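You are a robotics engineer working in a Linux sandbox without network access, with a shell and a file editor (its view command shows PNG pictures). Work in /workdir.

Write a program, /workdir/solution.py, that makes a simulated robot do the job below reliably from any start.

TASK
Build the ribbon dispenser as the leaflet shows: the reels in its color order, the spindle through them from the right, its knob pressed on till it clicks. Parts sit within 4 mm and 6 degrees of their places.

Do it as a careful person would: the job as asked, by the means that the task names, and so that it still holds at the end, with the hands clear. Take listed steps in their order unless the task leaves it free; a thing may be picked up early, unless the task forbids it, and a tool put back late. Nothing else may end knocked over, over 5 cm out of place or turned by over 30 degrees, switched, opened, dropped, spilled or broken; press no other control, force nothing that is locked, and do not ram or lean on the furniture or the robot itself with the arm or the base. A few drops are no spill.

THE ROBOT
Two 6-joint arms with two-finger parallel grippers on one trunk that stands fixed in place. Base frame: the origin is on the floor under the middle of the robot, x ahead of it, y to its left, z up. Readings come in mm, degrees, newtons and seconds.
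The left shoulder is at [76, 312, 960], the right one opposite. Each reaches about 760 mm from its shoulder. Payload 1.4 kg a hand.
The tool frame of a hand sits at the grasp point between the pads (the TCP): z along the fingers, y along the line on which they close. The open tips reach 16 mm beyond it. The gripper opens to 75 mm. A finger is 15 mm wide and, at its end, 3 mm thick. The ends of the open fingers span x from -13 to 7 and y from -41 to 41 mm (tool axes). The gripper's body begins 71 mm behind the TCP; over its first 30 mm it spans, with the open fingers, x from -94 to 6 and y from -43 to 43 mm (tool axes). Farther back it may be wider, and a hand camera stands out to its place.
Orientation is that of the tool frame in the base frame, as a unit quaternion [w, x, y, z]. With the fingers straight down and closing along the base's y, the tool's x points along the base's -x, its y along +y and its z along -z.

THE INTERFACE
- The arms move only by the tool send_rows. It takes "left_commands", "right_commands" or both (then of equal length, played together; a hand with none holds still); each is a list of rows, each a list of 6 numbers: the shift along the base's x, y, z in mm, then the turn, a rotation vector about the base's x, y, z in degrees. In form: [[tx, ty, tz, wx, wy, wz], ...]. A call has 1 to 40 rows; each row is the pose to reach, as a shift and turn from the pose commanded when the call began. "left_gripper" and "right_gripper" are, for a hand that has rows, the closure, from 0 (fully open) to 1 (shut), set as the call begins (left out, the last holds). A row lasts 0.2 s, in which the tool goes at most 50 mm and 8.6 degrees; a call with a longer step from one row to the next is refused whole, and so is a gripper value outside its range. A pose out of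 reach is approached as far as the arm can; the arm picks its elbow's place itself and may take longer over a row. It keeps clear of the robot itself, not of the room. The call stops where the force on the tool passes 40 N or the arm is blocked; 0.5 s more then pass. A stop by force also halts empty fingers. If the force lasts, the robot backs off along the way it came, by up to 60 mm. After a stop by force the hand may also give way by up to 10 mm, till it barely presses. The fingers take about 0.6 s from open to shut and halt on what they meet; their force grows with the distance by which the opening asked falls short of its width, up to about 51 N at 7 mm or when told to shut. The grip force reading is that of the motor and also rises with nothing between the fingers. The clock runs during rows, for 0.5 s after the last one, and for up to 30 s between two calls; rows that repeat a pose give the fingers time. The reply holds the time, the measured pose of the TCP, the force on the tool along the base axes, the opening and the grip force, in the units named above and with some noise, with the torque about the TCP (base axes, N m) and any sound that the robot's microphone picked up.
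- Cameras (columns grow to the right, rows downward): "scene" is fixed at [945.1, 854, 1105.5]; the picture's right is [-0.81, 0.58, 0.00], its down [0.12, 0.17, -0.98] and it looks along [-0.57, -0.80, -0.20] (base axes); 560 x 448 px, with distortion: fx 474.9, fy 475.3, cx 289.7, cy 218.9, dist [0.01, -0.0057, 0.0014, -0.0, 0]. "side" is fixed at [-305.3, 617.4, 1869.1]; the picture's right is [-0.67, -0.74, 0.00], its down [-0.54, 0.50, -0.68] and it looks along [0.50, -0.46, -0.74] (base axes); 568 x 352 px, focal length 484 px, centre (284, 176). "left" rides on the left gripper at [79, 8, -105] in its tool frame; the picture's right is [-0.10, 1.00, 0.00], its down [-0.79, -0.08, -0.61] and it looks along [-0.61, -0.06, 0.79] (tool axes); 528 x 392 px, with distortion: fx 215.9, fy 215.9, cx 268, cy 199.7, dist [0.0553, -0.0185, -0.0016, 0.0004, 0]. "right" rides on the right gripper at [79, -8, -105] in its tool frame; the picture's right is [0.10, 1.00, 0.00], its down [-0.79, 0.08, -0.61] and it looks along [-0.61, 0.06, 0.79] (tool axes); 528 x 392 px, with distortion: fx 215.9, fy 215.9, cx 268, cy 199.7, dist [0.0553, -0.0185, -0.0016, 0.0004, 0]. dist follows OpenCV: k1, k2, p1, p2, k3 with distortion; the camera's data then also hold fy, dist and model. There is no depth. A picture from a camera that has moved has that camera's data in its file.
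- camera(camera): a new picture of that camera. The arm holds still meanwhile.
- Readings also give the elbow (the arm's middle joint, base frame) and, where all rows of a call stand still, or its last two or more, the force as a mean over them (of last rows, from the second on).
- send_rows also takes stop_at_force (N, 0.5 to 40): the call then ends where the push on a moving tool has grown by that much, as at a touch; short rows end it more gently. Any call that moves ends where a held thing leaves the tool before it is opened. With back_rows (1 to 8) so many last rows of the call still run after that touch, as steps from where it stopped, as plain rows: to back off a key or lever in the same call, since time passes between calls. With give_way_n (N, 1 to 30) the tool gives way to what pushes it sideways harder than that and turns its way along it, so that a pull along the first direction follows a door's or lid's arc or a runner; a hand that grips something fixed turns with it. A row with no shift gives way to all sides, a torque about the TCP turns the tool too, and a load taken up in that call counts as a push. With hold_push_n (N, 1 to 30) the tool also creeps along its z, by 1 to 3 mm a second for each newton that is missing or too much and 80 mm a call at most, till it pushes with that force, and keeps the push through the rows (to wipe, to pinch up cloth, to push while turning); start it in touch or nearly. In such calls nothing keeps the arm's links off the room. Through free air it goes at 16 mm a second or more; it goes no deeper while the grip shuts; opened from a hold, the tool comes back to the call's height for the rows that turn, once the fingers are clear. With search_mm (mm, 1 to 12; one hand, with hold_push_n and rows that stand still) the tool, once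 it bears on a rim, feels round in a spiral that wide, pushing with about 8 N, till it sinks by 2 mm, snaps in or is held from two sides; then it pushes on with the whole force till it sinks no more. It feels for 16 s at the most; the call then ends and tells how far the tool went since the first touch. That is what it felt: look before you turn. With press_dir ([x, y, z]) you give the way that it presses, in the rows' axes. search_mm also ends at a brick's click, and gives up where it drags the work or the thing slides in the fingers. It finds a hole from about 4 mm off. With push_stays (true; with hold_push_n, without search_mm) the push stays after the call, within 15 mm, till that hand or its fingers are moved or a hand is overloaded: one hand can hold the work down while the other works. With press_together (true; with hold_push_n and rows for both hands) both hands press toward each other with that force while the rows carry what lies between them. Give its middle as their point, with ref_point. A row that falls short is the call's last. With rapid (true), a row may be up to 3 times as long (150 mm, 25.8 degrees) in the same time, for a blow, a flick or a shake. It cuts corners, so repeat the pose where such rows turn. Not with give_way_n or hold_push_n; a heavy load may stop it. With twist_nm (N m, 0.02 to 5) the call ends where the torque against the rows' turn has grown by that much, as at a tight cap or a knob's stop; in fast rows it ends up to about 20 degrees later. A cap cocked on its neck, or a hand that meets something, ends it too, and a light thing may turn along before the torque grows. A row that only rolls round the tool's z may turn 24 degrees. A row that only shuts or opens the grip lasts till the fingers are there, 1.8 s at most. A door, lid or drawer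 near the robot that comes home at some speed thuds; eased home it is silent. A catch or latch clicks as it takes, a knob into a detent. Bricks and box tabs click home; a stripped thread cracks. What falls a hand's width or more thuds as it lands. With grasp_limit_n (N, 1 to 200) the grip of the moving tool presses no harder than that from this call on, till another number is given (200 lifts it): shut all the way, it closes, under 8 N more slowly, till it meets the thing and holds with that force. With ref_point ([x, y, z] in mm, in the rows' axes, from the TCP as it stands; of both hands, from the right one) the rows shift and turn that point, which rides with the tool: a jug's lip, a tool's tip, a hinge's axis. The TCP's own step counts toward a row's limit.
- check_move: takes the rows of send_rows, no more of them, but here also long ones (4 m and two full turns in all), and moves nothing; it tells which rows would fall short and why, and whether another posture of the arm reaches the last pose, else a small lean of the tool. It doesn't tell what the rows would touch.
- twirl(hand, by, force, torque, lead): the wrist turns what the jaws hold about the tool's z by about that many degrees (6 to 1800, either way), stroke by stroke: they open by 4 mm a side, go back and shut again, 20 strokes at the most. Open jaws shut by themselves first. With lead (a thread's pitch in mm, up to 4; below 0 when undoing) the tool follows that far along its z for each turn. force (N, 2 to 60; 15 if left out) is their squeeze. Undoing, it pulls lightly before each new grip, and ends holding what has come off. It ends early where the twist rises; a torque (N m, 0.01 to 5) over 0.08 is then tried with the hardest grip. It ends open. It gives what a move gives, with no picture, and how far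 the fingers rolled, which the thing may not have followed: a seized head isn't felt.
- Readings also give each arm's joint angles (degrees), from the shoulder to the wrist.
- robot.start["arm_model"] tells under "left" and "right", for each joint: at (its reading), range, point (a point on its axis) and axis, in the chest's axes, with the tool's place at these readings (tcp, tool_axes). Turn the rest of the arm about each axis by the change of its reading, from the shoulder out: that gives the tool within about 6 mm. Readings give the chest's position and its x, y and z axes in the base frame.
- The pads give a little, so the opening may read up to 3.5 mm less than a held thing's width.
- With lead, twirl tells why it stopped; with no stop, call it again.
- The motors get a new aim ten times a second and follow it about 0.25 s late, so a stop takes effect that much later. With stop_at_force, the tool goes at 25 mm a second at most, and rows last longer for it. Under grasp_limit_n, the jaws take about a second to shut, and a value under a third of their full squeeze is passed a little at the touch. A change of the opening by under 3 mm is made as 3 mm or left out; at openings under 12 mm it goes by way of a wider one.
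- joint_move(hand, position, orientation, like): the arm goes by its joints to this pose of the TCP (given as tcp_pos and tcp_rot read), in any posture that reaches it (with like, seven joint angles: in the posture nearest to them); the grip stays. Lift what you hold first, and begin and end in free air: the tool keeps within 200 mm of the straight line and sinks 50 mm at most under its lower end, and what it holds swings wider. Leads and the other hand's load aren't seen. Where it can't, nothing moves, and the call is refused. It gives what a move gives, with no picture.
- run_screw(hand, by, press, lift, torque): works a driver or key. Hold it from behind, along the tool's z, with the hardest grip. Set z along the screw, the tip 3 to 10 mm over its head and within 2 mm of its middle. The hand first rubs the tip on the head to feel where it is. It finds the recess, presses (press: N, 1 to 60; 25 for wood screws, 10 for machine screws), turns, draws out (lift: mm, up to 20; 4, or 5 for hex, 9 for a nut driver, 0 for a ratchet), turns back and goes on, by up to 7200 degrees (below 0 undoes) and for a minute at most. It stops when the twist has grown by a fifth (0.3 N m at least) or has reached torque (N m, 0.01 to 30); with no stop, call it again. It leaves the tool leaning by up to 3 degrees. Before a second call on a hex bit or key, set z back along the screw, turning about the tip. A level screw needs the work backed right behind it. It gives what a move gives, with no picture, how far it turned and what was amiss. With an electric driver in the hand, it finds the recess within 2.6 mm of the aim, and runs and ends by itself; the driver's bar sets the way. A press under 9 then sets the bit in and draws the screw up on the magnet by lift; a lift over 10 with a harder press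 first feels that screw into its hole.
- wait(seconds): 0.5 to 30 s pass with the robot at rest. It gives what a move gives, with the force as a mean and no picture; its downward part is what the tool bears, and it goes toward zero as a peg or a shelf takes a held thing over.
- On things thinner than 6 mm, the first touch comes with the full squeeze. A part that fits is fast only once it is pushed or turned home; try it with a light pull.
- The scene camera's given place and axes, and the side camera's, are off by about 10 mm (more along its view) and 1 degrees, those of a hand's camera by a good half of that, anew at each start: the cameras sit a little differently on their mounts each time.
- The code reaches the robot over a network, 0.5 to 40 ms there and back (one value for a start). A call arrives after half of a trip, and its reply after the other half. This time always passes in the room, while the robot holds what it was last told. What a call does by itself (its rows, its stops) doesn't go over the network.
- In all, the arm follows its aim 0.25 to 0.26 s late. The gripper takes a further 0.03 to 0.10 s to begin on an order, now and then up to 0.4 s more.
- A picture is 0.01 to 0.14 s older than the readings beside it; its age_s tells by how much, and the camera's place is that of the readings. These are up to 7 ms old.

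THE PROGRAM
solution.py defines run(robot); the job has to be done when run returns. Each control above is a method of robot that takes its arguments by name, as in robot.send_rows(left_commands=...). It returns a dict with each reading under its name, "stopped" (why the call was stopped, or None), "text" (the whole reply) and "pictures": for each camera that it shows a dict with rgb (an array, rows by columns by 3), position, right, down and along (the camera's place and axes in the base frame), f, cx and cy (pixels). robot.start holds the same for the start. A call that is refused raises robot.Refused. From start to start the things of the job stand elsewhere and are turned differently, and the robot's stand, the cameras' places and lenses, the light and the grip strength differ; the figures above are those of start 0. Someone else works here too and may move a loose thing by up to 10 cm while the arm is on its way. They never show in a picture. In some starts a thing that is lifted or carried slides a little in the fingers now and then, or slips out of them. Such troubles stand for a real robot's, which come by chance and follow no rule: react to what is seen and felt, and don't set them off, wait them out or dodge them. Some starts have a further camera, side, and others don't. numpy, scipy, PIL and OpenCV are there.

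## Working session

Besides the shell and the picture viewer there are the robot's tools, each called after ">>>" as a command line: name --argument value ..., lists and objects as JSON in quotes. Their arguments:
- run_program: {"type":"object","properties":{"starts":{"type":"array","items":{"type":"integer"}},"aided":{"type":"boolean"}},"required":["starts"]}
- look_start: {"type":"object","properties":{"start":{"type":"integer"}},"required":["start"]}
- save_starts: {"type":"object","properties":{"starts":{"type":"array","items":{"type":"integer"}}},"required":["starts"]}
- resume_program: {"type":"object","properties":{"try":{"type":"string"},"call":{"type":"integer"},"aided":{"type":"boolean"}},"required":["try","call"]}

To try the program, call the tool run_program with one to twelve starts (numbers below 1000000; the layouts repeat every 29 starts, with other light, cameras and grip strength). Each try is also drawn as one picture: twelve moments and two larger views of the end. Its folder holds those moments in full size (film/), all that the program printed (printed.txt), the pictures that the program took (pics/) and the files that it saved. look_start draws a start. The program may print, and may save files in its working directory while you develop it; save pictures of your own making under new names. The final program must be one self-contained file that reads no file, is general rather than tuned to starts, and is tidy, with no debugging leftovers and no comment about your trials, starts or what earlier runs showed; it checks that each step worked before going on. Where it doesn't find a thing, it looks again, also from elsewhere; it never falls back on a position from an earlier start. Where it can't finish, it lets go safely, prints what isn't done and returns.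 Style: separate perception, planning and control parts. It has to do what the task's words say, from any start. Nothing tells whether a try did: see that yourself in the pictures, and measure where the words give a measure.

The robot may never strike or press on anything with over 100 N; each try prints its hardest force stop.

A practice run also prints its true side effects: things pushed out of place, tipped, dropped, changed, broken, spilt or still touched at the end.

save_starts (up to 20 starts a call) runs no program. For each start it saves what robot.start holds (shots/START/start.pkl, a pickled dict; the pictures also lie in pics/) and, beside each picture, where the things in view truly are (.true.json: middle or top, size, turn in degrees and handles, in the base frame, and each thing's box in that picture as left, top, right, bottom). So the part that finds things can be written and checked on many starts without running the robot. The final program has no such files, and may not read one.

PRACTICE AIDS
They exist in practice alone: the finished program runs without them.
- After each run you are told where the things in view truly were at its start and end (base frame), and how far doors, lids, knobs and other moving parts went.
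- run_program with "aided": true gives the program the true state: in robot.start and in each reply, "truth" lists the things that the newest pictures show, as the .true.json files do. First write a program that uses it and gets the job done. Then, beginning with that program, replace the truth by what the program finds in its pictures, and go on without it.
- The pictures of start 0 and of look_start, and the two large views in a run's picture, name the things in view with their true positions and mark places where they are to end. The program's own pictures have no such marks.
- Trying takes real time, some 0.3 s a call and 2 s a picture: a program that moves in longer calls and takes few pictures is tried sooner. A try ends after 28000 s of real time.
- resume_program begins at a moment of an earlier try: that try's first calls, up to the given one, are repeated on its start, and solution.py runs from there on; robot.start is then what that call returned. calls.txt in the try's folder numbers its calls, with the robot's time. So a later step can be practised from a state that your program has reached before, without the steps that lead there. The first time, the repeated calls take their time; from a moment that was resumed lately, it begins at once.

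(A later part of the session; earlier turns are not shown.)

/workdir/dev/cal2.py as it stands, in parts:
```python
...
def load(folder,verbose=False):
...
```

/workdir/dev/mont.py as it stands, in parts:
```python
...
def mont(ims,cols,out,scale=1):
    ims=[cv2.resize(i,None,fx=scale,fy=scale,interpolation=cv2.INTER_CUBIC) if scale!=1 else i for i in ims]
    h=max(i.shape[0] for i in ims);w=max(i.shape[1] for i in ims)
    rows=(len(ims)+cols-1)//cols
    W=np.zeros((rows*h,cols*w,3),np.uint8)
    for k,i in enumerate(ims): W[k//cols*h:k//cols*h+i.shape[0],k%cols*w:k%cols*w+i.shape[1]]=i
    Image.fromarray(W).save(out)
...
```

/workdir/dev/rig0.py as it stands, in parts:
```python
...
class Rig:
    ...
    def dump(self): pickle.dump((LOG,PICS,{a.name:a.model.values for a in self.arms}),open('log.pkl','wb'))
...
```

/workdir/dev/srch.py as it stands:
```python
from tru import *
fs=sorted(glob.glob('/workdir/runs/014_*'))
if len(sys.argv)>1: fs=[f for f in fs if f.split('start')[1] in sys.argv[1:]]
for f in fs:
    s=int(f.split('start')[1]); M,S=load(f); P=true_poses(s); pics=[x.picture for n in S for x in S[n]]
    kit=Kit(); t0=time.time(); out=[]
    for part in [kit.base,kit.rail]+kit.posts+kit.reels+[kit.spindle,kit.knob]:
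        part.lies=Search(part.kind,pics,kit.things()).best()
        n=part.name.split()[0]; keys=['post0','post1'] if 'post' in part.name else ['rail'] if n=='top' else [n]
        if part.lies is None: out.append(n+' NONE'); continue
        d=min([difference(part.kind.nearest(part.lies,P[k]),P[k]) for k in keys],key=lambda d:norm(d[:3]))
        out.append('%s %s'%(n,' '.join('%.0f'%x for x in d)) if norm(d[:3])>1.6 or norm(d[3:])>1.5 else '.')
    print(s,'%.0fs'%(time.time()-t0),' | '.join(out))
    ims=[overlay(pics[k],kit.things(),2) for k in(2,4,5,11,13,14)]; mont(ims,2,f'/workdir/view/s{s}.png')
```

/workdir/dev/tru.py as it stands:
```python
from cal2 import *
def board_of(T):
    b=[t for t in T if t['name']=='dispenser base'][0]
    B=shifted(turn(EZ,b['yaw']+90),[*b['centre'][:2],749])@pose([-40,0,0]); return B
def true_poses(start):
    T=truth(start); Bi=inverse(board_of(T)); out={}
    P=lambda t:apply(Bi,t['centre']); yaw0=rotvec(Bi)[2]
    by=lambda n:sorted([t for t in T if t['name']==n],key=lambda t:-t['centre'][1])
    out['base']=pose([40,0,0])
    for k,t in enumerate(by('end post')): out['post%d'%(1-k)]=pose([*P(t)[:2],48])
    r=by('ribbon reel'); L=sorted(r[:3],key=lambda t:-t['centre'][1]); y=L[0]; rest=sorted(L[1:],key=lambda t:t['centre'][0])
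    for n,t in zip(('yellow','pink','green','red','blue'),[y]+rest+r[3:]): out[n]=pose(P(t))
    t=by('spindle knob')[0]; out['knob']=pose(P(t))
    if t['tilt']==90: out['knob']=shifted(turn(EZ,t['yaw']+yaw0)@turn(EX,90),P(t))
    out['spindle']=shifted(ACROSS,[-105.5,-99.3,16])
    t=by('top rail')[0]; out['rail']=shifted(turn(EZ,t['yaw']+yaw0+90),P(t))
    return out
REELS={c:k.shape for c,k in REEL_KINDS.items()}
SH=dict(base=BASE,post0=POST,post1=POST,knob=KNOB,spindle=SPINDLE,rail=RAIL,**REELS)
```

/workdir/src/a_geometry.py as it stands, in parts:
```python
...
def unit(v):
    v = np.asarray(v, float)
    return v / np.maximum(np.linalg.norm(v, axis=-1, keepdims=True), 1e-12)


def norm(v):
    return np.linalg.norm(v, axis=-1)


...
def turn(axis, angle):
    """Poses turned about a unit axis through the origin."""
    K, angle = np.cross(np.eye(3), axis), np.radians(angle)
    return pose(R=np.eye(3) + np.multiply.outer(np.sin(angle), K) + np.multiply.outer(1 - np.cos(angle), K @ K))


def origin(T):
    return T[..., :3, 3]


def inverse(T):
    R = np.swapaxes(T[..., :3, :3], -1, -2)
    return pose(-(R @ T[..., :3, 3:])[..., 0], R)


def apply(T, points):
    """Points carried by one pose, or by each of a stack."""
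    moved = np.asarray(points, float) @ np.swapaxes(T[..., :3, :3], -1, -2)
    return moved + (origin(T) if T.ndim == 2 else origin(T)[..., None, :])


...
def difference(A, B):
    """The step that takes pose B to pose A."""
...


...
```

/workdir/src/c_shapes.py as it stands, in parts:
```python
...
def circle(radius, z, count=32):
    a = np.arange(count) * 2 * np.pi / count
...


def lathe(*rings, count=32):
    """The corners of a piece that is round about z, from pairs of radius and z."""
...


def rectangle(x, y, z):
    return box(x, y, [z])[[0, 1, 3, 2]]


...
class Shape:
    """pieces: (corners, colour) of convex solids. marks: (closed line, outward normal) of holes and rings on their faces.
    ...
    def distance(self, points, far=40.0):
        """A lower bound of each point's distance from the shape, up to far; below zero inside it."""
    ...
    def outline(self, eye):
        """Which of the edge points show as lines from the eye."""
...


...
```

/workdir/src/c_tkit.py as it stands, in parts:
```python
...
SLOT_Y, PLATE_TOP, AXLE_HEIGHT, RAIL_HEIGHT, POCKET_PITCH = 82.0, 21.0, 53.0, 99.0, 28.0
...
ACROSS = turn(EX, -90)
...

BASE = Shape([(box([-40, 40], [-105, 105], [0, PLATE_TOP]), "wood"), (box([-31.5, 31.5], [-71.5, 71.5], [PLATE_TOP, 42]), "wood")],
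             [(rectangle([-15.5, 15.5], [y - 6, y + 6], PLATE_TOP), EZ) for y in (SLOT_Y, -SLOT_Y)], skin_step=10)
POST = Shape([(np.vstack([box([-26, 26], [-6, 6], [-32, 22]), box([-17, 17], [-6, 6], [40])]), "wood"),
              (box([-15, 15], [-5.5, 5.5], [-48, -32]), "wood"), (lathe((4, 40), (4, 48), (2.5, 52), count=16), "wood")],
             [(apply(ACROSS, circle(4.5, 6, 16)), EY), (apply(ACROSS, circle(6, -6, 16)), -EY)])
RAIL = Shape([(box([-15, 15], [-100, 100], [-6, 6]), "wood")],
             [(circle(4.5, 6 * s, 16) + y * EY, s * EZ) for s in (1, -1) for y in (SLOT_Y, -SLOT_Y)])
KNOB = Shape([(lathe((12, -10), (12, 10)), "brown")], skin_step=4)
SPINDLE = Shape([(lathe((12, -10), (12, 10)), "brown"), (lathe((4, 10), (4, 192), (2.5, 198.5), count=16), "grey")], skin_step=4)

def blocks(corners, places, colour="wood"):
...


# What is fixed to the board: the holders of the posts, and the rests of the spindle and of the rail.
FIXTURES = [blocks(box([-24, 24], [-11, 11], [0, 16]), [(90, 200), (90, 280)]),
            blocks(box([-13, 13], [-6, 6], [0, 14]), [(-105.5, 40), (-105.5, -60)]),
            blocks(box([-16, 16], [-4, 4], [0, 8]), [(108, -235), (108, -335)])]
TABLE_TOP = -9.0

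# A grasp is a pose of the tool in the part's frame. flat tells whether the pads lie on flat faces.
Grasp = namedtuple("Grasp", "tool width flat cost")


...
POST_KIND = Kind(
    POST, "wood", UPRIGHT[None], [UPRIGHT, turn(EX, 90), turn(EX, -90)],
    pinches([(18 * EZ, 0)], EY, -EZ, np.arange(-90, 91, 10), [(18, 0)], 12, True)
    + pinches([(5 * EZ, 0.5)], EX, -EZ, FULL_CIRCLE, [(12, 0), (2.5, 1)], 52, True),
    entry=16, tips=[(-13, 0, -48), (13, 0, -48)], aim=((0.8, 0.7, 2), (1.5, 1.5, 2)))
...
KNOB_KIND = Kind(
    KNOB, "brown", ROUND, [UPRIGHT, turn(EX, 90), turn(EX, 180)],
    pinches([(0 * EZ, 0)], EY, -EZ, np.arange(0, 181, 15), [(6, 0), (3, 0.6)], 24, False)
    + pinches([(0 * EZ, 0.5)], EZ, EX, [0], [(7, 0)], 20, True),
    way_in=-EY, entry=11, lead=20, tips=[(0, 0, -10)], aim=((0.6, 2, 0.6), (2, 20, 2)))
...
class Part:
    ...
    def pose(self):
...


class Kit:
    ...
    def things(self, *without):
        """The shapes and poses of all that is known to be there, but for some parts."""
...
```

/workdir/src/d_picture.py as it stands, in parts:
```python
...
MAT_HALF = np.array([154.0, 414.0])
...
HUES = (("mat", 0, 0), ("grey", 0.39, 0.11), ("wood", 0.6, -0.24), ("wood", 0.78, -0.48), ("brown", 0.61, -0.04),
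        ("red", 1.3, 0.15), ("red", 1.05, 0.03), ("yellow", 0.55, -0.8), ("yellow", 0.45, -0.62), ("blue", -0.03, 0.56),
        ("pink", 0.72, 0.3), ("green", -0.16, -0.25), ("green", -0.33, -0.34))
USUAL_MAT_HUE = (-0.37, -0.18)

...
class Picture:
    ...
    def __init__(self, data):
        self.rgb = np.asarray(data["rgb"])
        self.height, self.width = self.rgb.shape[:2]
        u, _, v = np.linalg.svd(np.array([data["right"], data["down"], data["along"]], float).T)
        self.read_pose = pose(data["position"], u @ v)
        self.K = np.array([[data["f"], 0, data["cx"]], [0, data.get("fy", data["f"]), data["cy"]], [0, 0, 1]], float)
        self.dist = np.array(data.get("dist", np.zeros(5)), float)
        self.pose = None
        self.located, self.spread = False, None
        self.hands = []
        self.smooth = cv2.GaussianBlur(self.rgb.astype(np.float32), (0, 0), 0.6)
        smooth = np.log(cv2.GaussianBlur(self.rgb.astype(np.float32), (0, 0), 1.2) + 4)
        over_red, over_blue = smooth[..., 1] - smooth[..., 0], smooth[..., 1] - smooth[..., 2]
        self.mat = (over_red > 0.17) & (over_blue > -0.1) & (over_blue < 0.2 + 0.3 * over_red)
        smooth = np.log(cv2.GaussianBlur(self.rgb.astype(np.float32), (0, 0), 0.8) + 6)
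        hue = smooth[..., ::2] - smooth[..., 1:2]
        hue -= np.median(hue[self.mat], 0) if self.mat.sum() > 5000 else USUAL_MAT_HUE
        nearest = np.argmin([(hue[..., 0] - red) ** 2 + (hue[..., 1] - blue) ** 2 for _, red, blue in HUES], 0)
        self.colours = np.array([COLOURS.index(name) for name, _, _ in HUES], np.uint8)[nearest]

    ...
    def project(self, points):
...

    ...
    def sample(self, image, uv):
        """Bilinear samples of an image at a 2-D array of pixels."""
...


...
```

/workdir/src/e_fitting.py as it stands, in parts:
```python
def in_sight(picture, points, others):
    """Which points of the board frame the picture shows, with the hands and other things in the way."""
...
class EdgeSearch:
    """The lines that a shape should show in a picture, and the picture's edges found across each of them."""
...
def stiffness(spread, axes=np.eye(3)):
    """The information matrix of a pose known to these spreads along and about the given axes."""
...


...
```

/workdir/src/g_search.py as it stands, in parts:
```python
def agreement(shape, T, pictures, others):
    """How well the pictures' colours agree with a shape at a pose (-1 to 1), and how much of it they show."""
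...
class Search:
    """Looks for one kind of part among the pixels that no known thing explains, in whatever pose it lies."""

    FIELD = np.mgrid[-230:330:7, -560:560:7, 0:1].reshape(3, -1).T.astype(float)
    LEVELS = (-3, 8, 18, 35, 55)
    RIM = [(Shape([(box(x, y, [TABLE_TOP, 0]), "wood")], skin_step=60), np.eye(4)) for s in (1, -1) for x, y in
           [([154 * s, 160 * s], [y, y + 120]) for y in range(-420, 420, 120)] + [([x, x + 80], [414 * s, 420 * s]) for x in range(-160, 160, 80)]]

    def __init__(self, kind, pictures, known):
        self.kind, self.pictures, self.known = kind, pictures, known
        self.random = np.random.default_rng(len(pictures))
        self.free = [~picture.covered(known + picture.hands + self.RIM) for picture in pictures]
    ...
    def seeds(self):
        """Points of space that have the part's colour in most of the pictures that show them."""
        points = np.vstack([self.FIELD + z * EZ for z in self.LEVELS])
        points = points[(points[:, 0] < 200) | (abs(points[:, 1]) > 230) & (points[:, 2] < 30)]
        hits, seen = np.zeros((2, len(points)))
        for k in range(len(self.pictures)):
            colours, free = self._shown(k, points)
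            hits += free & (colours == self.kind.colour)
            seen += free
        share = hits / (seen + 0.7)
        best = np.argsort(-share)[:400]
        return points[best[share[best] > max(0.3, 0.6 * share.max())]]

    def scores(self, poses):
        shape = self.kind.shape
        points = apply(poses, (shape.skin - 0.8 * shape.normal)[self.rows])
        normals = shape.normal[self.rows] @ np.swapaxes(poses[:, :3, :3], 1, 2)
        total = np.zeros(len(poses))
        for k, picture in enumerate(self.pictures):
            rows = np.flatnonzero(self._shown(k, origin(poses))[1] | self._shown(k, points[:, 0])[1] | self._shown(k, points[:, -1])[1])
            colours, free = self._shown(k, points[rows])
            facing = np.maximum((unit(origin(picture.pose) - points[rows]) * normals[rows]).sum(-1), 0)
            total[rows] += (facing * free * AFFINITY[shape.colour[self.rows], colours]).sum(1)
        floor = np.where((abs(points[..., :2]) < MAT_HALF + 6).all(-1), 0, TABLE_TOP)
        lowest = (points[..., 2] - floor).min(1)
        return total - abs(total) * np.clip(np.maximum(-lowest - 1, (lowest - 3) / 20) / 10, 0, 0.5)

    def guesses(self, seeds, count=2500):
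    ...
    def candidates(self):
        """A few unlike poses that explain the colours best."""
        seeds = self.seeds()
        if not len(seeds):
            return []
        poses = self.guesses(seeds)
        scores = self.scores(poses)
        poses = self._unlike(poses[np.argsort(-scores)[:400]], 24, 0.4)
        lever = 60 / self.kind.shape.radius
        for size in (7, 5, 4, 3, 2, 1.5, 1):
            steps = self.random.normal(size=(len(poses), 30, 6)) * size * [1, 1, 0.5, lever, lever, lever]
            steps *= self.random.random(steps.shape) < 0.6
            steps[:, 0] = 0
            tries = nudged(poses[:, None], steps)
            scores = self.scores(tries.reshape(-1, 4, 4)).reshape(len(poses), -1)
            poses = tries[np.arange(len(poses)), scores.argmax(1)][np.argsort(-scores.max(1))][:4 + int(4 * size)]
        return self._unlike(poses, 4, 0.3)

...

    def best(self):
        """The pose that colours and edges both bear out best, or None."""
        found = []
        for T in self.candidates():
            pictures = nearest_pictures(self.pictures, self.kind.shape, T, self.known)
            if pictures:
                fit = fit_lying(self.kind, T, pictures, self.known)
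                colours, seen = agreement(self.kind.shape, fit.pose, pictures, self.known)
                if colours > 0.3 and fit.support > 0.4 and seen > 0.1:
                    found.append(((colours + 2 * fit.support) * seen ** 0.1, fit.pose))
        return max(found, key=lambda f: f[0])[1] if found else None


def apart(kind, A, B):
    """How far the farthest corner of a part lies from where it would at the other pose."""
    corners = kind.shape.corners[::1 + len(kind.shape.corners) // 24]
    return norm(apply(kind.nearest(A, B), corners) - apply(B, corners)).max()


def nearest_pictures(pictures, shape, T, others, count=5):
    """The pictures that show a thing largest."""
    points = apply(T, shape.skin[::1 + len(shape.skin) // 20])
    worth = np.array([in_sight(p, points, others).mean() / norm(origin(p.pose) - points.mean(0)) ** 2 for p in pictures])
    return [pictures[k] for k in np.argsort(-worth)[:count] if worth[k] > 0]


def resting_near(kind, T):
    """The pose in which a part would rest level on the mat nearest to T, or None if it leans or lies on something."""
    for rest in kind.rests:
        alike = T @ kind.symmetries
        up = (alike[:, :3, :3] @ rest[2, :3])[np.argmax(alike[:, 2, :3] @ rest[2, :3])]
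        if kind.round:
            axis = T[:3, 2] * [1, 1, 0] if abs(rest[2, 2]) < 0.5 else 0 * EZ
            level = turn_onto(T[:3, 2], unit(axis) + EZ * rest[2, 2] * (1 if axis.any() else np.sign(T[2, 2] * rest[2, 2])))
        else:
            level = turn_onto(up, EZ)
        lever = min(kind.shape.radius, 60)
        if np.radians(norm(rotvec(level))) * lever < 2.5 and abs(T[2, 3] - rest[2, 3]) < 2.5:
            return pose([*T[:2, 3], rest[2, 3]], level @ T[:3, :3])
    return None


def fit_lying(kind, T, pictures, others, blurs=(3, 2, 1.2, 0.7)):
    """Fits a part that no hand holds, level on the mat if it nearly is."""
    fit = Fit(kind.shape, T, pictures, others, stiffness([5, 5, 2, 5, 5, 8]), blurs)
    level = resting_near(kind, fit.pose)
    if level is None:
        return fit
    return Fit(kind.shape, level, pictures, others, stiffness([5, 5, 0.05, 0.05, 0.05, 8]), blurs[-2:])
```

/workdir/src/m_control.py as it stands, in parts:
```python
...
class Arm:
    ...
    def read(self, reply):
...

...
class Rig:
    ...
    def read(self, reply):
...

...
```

View /workdir/view/s23.png

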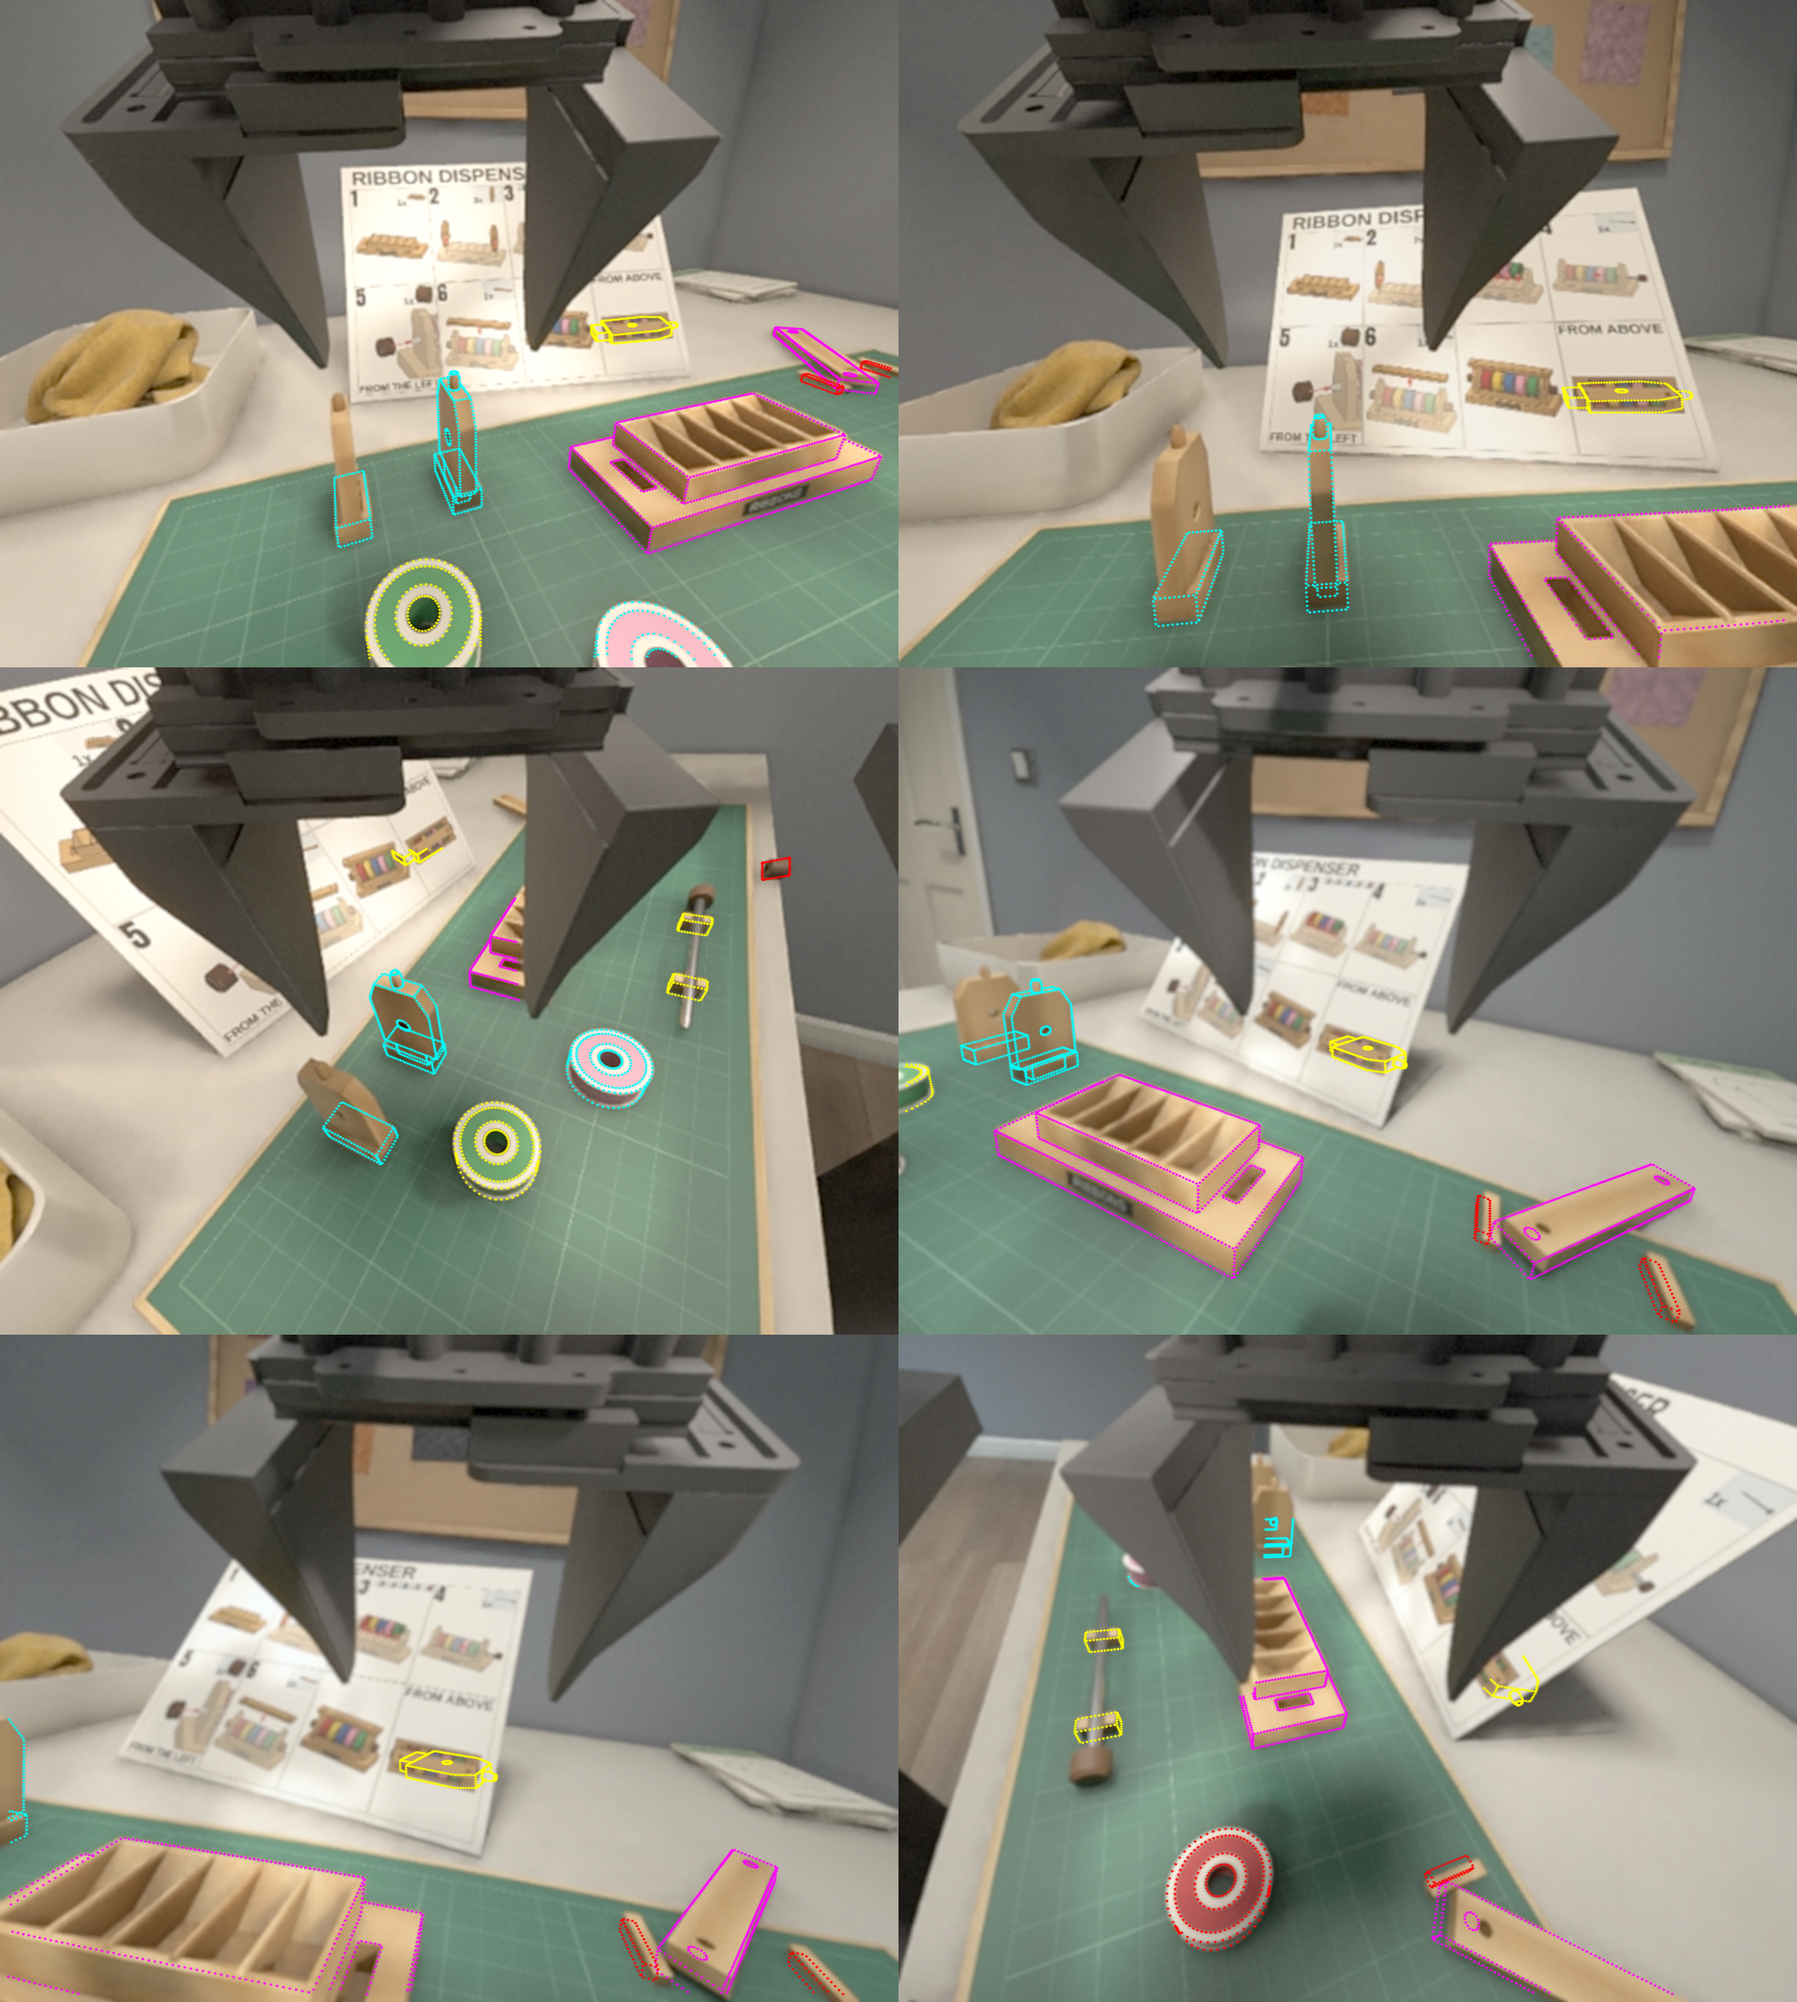

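```bash
cd /workdir; cat > dev/dims.py <<'E'
from tru import *
from scipy.optimize import minimize
data=[]
for f in sorted(glob.glob('/workdir/runs/014_*')):
    s=int(f.split('start')[1])
    if s in(3,15,23,9): M,S=load(f); data.append((s,[x.picture for n in S for x in S[n]],true_poses(s)))
def quality(shape,items,blur=.8):
    t=n=0
    for T,pics,others in items:
        for p in pics:
            e=EdgeSearch(p,shape,T,others,3)
            v=(e.strength*np.exp(-.5*(e.offset/blur)**2)).max(1) if len(e.offset) else np.zeros(0); t+=(v*e.weight).sum(); n+=e.weight.sum()
    return t/n
def tune(name,make,x0,key,rounds=(1,.5,.25),refit=True,count=4,oth=lambda P:[]):
    x=np.array(x0,float); items=[]
    for s,pics,P in data:
        T=P[key] if key else np.eye(4); items.append([T,nearest_pictures(pics,make(x),T,oth(P),count),oth(P)])
    for step in rounds:
        if refit:
            for it in items: it[0]=Fit(make(x),it[0],it[1],it[2],stiffness([5,5,.02,.02,.02,5])).pose
        best=quality(make(x),items,max(.7,step*1.2))
        for k in range(len(x)):
            for sg in(1,-1):
                while True:
                    y=x.copy(); y[k]+=sg*step; q=quality(make(y),items,max(.7,step*1.2))
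                    if q>best+1e-4: best,x=q,y
                    else: break
    print(name,x,'%.2f'%best,[difference(it[0],d[2][key])[[0,1,5]] for it,d in zip(items,data)] if key else '')
W='wood'
tune('base',lambda x:Shape([(box([-x[0],x[0]],[-x[1],x[1]],[0,x[2]]),W),(box([-x[3],x[3]],[-x[4],x[4]],[x[2],x[5]]),W)],[(rectangle([-x[6],x[6]],[y-x[7],y+x[7]],x[2]),EZ) for y in(x[8],-x[8])],30),[40,105,21,31.5,71.5,42,15.5,6,82],'base')
for y in(-235,-335): tune('railrest',lambda x:Shape([(box(x[:2],x[2:4],[0,x[4]]),W)],(),30),[92,134,y-9,y-1,8],None,(2,1,.5),False,3)
for y in(200,280): tune('holder',lambda x:Shape([(box(x[:2],x[2:4],[0,x[4]]),W)],(),30),[66,114,y-11,y+11,16],None,(2,1,.5),False,3,lambda P:[(POST,P['post0']),(POST,P['post1'])])
tune('spindle',lambda x:Shape([(lathe((x[0],-x[1]),(x[0],x[2])),'brown'),(lathe((x[3],x[2]),(x[3],x[4]),(2.5,x[5]),count=16),'grey')],(),30),[12,10,10,4,192,198.5],'spindle',oth=lambda P:[(FIXTURES[1],np.eye(4))])
tune('post',lambda x:Shape([(np.vstack([box([-x[0],x[0]],[-x[1],x[1]],[-32,x[2]]),box([-x[3],x[3]],[-x[1],x[1]],[x[4]])]),W),(lathe((x[5],x[4]),(x[5],x[6]-4),(2.5,x[6]),count=16),W)],[(apply(ACROSS,circle(x[7],6,16)),EY),(apply(ACROSS,circle(x[8],-6,16)),-EY)],30),[26,6,22,17,40,4,52,4.5,6],'post0',count=8,oth=lambda P:[(POST,P['post1']),(FIXTURES[0],np.eye(4))])
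E
cd dev; time python dims.py
```

```text
base [ 40.25 105.    21.25  32.25  71.5   41.    15.25   6.25  82.  ] 0.67 [array([0.59, 0.13, 0.07]), array([0.44, 0.1 , 0.02]), array([ 0.43, -0.29,  0.04]), array([ 0.57,  0.08, -0.01])]
railrest [  88.   132.5 -244.5 -235.     7.5] 0.54 
railrest [  88.   132.  -345.  -335.     7.5] 0.41 
holder [ 68. 112. 188. 212.  15.] 0.58 
holder [ 68.  111.  268.  292.   15.5] 0.61 
spindle [ 11.5    9.5    9.     4.   193.5  196.75] 0.39 [array([0.41, 0.07, 0.83]), array([-0.02,  1.23,  0.08]), array([ 0.13,  1.  , -0.51]), array([-2.47, -0.37,  0.09])]
post [25.    6.   22.5  17.   39.75  4.   51.5   4.5   4.  ] 0.59 [array([-0.48,  0.14,  0.36]), array([-0.36,  0.16,  0.43]), array([-2.03, -0.  , -0.11]), array([-0.26,  0.09,  0.35])]
real	0m20.973s
user	0m20.478s
sys	0m0.668s
```

```bash
cd /workdir; cat > dev/crop.py <<'E'
from tru import *
def crop(p,X,r,size=220,items=(),gamma=.65):
    uv=p.project(np.array([X]))[0]; R=r*p.K[0,0]/apply(inverse(p.pose),X)[2]; k=size/2/R
    A=np.array([[-k,0,size/2+k*uv[0]],[0,-k,size/2+k*uv[1]]]); im=cv2.warpAffine((255*(p.rgb/255.)**gamma).astype(np.uint8),A,(size,size),flags=cv2.INTER_CUBIC)
    for j,(shape,T) in enumerate(items):
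        rows=shape.outline(apply(inverse(T),origin(p.pose))); pts=apply(T,shape.edge[rows]); pts=pts[in_sight(p,pts,[])]
        for u in p.project(pts)@A[:,:2].T+A[:,2]: cv2.circle(im,tuple(int(x) for x in np.rint(u*16)),14,[(255,0,255),(0,255,255),(255,255,0),(255,0,0)][j%4],-1,cv2.LINE_AA,4)
    return im
if __name__=='__main__':
    ims=[]
    for s in(3,15,23):
        M,S=load(f'/workdir/runs/014_start{s}'); pics=[x.picture for n in S for x in S[n]]; P=true_poses(s)
        for key in('post0','post1'):
            T=P[key]; side=-1 if key=='post0' else 1
            ps=[p for p in pics if side*unit(origin(p.pose)-origin(T))[1]>.35]; ims.append(crop(nearest_pictures(ps,POST,T,[],1)[0],origin(T),55))
        for key in('spindle','knob'):
            for p in nearest_pictures(pics,KNOB,P[key],[],2): ims.append(crop(p,origin(P[key]),28,items=[(SH[key],P[key])]))
    mont(ims,6,'/workdir/view/a.png')
E
cd dev; python crop.py
```

```text
Traceback (most recent call last):
  File "/workdir/dev/crop.py", line 15, in <module>
    ps=[p for p in pics if side*unit(origin(p.pose)-origin(T))[1]>.35]; ims.append(crop(nearest_pictures(ps,POST,T,[],1)[0],origin(T),55))
                                                                                        ~~~~~~~~~~~~~~~~~~~~~~~~~~~~~~~~^^^
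IndexError: list index out of range
```

View /workdir/view/a.png

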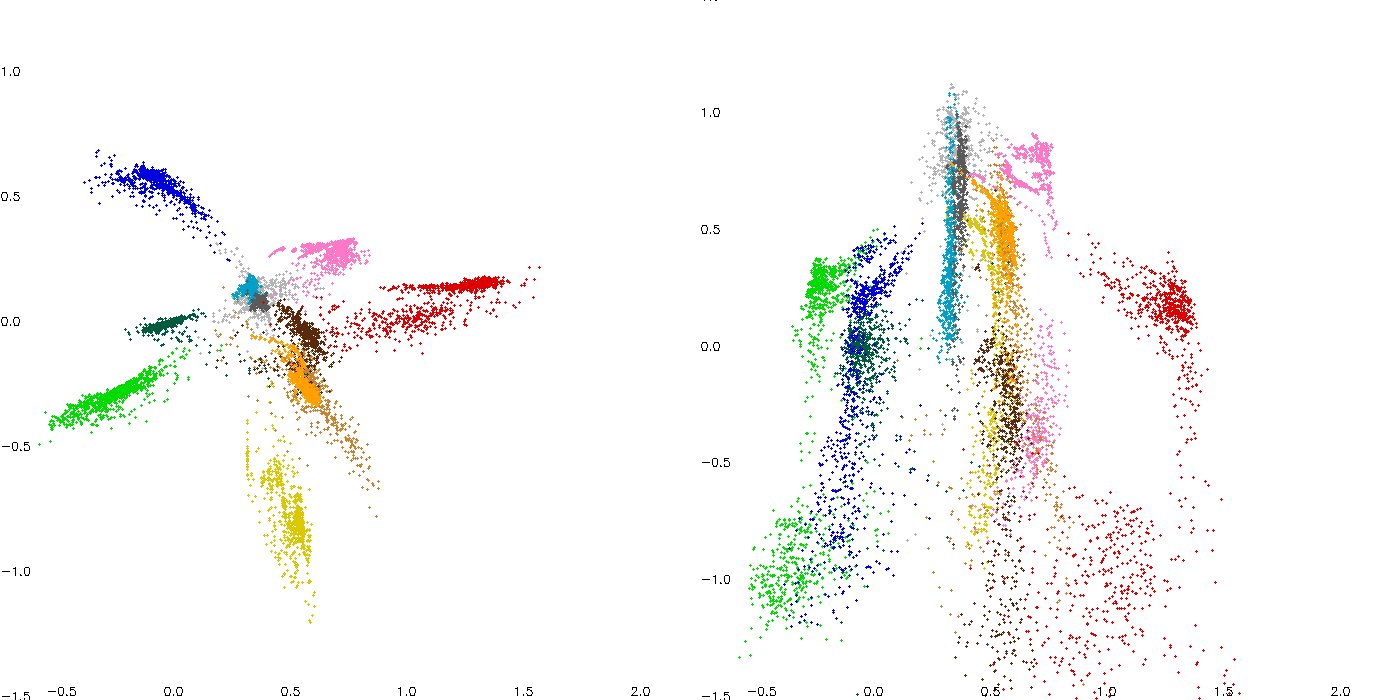

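```bash
cd /workdir/dev; sed -i 's/T=P\[key\]; side/T=P["post0"]; side/' crop.py; python crop.py
```

```text
(no output)
```

View /workdir/view/a.png

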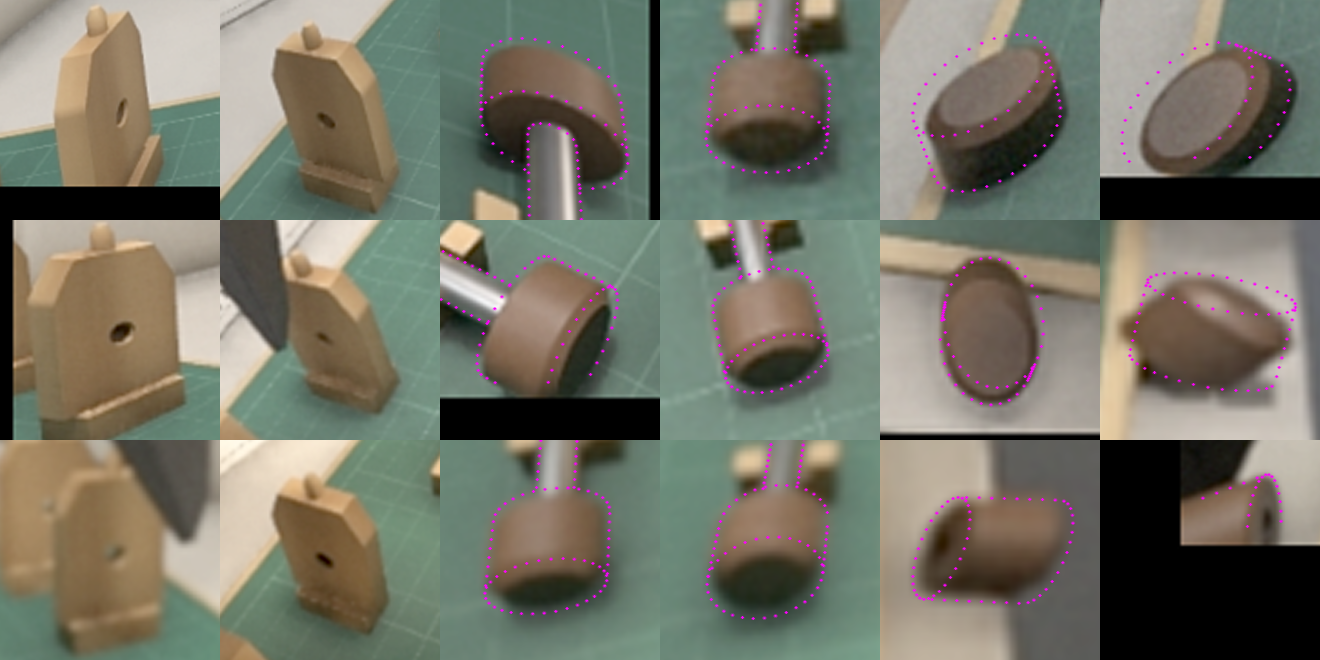

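```bash
cd /workdir; python - <<'E'
p='src/c_tkit.py'; s=open(p).read()
s=s.replace('(box([-31.5, 31.5], [-71.5, 71.5], [PLATE_TOP, 42]), "wood")','(box([-32, 32], [-71.5, 71.5], [PLATE_TOP, 41.5]), "wood")')
s=s.replace("box([-26, 26], [-6, 6], [-32, 22])","box([-25.5, 25.5], [-6, 6], [-32, 22.5])")
s=s.replace("[(apply(ACROSS, circle(4.5, 6, 16)), EY), (apply(ACROSS, circle(6, -6, 16)), -EY)])","[(apply(ACROSS, circle(4.5, 6, 16)), EY), (apply(ACROSS, circle(5, -6, 16)), -EY)])")
s=s.replace('KNOB = Shape([(lathe((12, -10), (12, 10)), "brown")], skin_step=4)','KNOB = Shape([(lathe((12, -10), (12, 8), (10, 10)), "brown")], skin_step=4)')
s=s.replace('SPINDLE = Shape([(lathe((12, -10), (12, 10)), "brown"), (lathe((4, 10), (4, 192), (2.5, 198.5), count=16), "grey")], skin_step=4)',
 'SPINDLE = Shape([(lathe((10, -10), (12, -8), (12, 10)), "brown"), (lathe((4, 10), (4, 193), (2.5, 198.5), count=16), "grey")], skin_step=4)')
s=s.replace("box([-24, 24], [-11, 11], [0, 16])","box([-22, 22], [-12, 12], [0, 15.5])").replace("blocks(box([-16, 16], [-4, 4], [0, 8]), [(108, -235), (108, -335)])","blocks(box([-22, 22], [-5, 5], [0, 8]), [(110, -240), (110, -340)])")
s=s.replace("TABLE_TOP = -9.0\n","""TABLE_TOP = -9.0

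# The room in which the leaflet stands, leaning back behind the mat.
LEAFLET = Shape([(np.vstack([box([198, 420], [-275, 275], [TABLE_TOP]), box([290, 420], [-275, 275], [270])]), "grey")], skin_step=200)
""")
open(p,'w').write(s)
p='src/d_picture.py'; s=open(p).read()
s=s.replace('''        hue = smooth[..., ::2] - smooth[..., 1:2]
        hue -= np.median(hue[self.mat], 0) if self.mat.sum() > 5000 else USUAL_MAT_HUE
        nearest = np.argmin([(hue[..., 0] - red) ** 2 + (hue[..., 1] - blue) ** 2 for _, red, blue in HUES], 0)
''','''        smooth -= np.median(smooth[self.mat], 0) if self.mat.sum() > 5000 else np.log(USUAL_MAT)
        red, blue, light = smooth[..., 0] - smooth[..., 1], smooth[..., 2] - smooth[..., 1], smooth.mean(2) > 0.25
        nearest = np.argmin([(red - r) ** 2 + (blue - b) ** 2 + (name == "brown") * light for name, r, b in HUES], 0)
''').replace("USUAL_MAT_HUE = (-0.37, -0.18)","USUAL_MAT = (76, 109, 90)")
open(p,'w').write(s)
p='src/g_search.py'; s=open(p).read()
s=s.replace("        points = points[(points[:, 0] < 200) | (abs(points[:, 1]) > 230) & (points[:, 2] < 30)]\n","        points = points[(LEAFLET.distance(points) > 0) & ((points[:, 2] < 20) | (abs(points[:, :2]) < MAT_HALF).all(1))]\n")
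s=s.replace("np.mgrid[-230:330:7, -560:560:7, 0:1]","np.mgrid[-200:320:7, -520:480:7, 0:1]")
s=s.replace('''        return total - abs(total) * np.clip(np.maximum(-lowest - 1, (lowest - 3) / 20) / 10, 0, 0.5)
''','''        unlikely = np.clip(np.maximum(-lowest - 1, (lowest - 3) / 20) / 10, 0, 0.5) + (LEAFLET.distance(origin(poses)) < -10)
        return total - abs(total) * unlikely
''')
s=s.replace('''        share = hits / (seen + 0.7)
        best = np.argsort(-share)[:400]
        return points[best[share[best] > max(0.3, 0.6 * share.max())]]
''','''        share = hits / (seen + 0.7)
        best = np.argsort(-share)[:1500]
        return points[best[share[best] > 0.4]]
''')
s=s.replace('''            steps[:, 0] = 0
''','''            steps[:, 0] = 0
            if size == 4:
                steps = np.outer(np.arange(0, 360, 3), np.r_[0 * EZ, EZ]) + 0 * steps[:, :1]
''')
s=s.replace("for size in (7, 5, 4, 3, 2, 1.5, 1):","for size in (7, 5, 4, 3.5, 3, 2, 1.5, 1):")
a=s.index("    def best(self):"); b=s.index("def apart(")
s=s[:a]+'''    def best(self):
        """The pose that colours and edges both bear out best, or None."""
        found = []
        for T in self.candidates():
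            pictures = nearest_pictures(self.pictures, self.kind.shape, T, self.known)
            if pictures:
                found.append(Finding(self.kind, T, pictures, self.known))
        best = max(found, key=lambda f: f.worth, default=None)
        if best is None:
            return None
        for step in np.vstack([np.eye(3), -np.eye(3)]) * 5:
            again = Finding(self.kind, best.pose @ pose(step), best.pictures, self.known, (2, 1.2, 0.7))
            best = again if again.worth > best.worth + 0.01 else best
        return facing(self.kind, best.pose, self.pictures, self.known) if best.sure else None


class Finding:
    """The fit of a part that no hand holds, level on the mat if it nearly is, and how well the pictures bear it out."""

    def __init__(self, kind, T, pictures, others, blurs=(3, 2, 1.2, 0.7), spread=(5, 5, 2, 5, 5, 8)):
        fit = Fit(kind.shape, T, pictures, others, stiffness(spread), blurs)
        level = resting_near(kind, fit.pose)
        if level is not None:
            fit = Fit(kind.shape, level, pictures, others, stiffness([5, 5, 0.05, 0.05, 0.05, 8]), blurs[-2:])
        self.pose, self.pictures, self.support = fit.pose, pictures, fit.support
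        self.colours, self.seen = agreement(kind.shape, fit.pose, pictures, others)
        self.worth = (self.colours + 2 * self.support) * self.seen ** 0.1
        self.sure = self.colours > 0.2 and self.support > 0.35 and self.seen > 0.05


def hole_contrast(T, pictures, others, depth, radius):
    """How much darker the middle of a face across a part's z is than a ring round it; None if no picture shows it."""
    normal = T[:3, 2] * np.sign(depth)
    middle, ring = (apply(T, circle(r, depth, 8)) for r in (1.2, radius))
    contrasts = []
    for picture in pictures:
        if unit(origin(picture.pose) - middle[0]) @ normal > 0.35 and in_sight(picture, middle + 3 * normal, others).all():
            dark, light = (np.median(picture.sample(picture.smooth, picture.project(points)[None]).mean(2)) + 5 for points in (middle, ring))
            contrasts.append(np.log(light / dark))
    return np.median(contrasts) if contrasts else None


def facing(kind, T, pictures, others):
    """Of two poses with nearly the same outline, the right one: by the knob's hole, and as the posts stand in their holders."""
    if kind is KNOB_KIND:
        pictures = nearest_pictures(pictures, KNOB, T, others)
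        ends = [hole_contrast(T, pictures, others, depth, 7.5) for depth in (-10, 10)]
        votes = [0 if contrast is None else contrast - 0.15 for contrast in ends]
        return T @ turn(EX, 180) if votes[1] > votes[0] else T
    if kind is POST_KIND and T[2, 2] > 0.7 and T[1, 1] < 0:
        return T @ turn(EZ, 180)
    return T


'''+s[b:]
s=s[:s.index("def fit_lying(")].rstrip()+"\n"
open(p,'w').write(s)
p='dev/srch.py'; s=open(p).read()
s=s.replace("norm(d[:3])>1.6 or norm(d[3:])>1.5","norm(d[:3])>3.5 or norm(d[3:])>1.5").replace("    ims=[overlay","    pickle.dump({p.name:p.lies for p in [kit.base]+kit.parts},open(f+'/found.pkl','wb'))\n    #ims=[overlay")
open(p,'w').write(s)
E
cd dev; python srch.py
```

```text
0 19s . | top -1 -1 -2 0 14 1 | . | . | . | . | . | . | . | spindle NONE | knob NONE
13 21s . | top -1 1 0 -3 -22 0 | . | . | . | . | . | . | . | . | .
15 19s . | top 0 -1 -1 -4 -0 -0 | . | . | . | . | . | . | . | spindle -77 -172 -17 -6 -0 2 | knob NONE
23 17s . | top -0 -0 -0 1 5 0 | . | left 261 183 -1 26 25 -8 | . | . | . | . | . | spindle -75 -110 -18 -2 -0 1 | knob NONE
24 21s . | top NONE | . | . | . | . | . | . | . | spindle NONE | knob NONE
3 16s . | . | . | . | . | . | . | . | . | spindle NONE | knob -34 423 4 3 118 0
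8 22s . | . | . | . | . | . | . | . | . | spindle NONE | knob NONE
9 20s . | top -7 1 -4 7 32 -0 | . | . | . | . | . | . | . | spindle NONE | knob NONE
```

```bash
cd /workdir/dev; cat > dbg.py <<'E'
from crop import *
ims=[]
PAL=np.array([(0,90,60),(170,170,170),(220,160,80),(110,50,20),(230,0,0),(240,230,0),(0,0,230),(255,130,200),(0,255,0)],np.uint8)
for s in(0,3,8,24):
    f=f'/workdir/runs/014_start{s}'; M,S=load(f); pics=[x.picture for n in S for x in S[n]]; P=true_poses(s)
    kit=Kit(); F=pickle.load(open(f+'/found.pkl','rb'))
    for p in [kit.base,kit.rail]+kit.posts+kit.reels: p.lies=F[p.name]
    for key,kind in(('spindle',SPINDLE_KIND),('knob',KNOB_KIND)):
        ps=nearest_pictures(pics,kind.shape,P[key],kit.things()); g=Finding(kind,P[key],ps,kit.things()); se=Search(kind,pics,kit.things()); seeds=se.seeds()
        c=se.candidates()
        print(s,key,'sup %.2f col %.2f seen %.2f'%(g.support,g.colours,g.seen),difference(g.pose,P[key]),'seeds',len(seeds),(norm(seeds-origin(P[key]))<20).sum(),'score',se.scores(g.pose[None]),se.scores(c),origin(c[0]))
        p=nearest_pictures(pics,KNOB,P[key],[],1)[0]; ims.append(crop(p,origin(P[key]),40,160)); rgb=p.rgb; p.rgb=PAL[p.colours]; ims.append(crop(p,origin(P[key]),40,160,gamma=1)); p.rgb=rgb
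mont(ims,8,'/workdir/view/a.png')
E
python dbg.py
```

```text
0 spindle sup 0.46 col 0.12 seen 0.89 [ 0.89  0.29 -3.58 -2.38 -3.77  1.05] seeds 263 14 score [39.67] [119.49 114.22 111.51 109.69] [-203.6   189.03    2.35]
0 knob sup 0.68 col 0.38 seen 0.96 [-1.69  1.56 -0.01 -0.   -0.   -2.81] seeds 263 16 score [9.54] [78.53 77.43 77.34 77.05] [-211.44  183.69    5.77]
3 spindle sup 0.66 col 0.57 seen 0.81 [-0.01 -0.82 -1.08 -0.3   8.87 -0.05] seeds 239 7 score [41.29] [67.59 66.11 64.11] [-183.17  134.42   21.24]
3 knob sup 0.72 col 0.12 seen 0.91 [ 2.06 -1.18 -0.01 -0.    0.    2.12] seeds 239 6 score [-5.06] [47.82 47.43 47.26 46.68] [-183.87  135.78   14.62]
8 spindle sup 0.64 col 0.44 seen 1.11 [-0.47 -0.57 -0.62 -2.16 -4.15 -0.43] seeds 109 11 score [79.14] [134.96 132.97 128.1 ] [-222.72  251.13    7.12]
8 knob sup 0.73 col 0.59 seen 1.00 [-2.28  1.07 -0.02 -0.    0.   -0.92] seeds 109 25 score [51.8] [125.2   89.63  88.39  86.82] [-223.35  123.85    1.84]
24 spindle sup 0.60 col 0.44 seen 0.99 [-1.59 -0.59  0.02 -0.71  2.79 -0.03] seeds 153 10 score [52.9] [165.11 160.41 143.01 134.91] [-215.17  388.97    2.04]
24 knob sup 0.77 col 0.41 seen 1.19 [-0.02  0.21 -0.01 -0.   -0.   -0.6 ] seeds 153 17 score [43.94] [71.17 67.3  67.28 67.15] [-216.5   386.96    2.7 ]
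```

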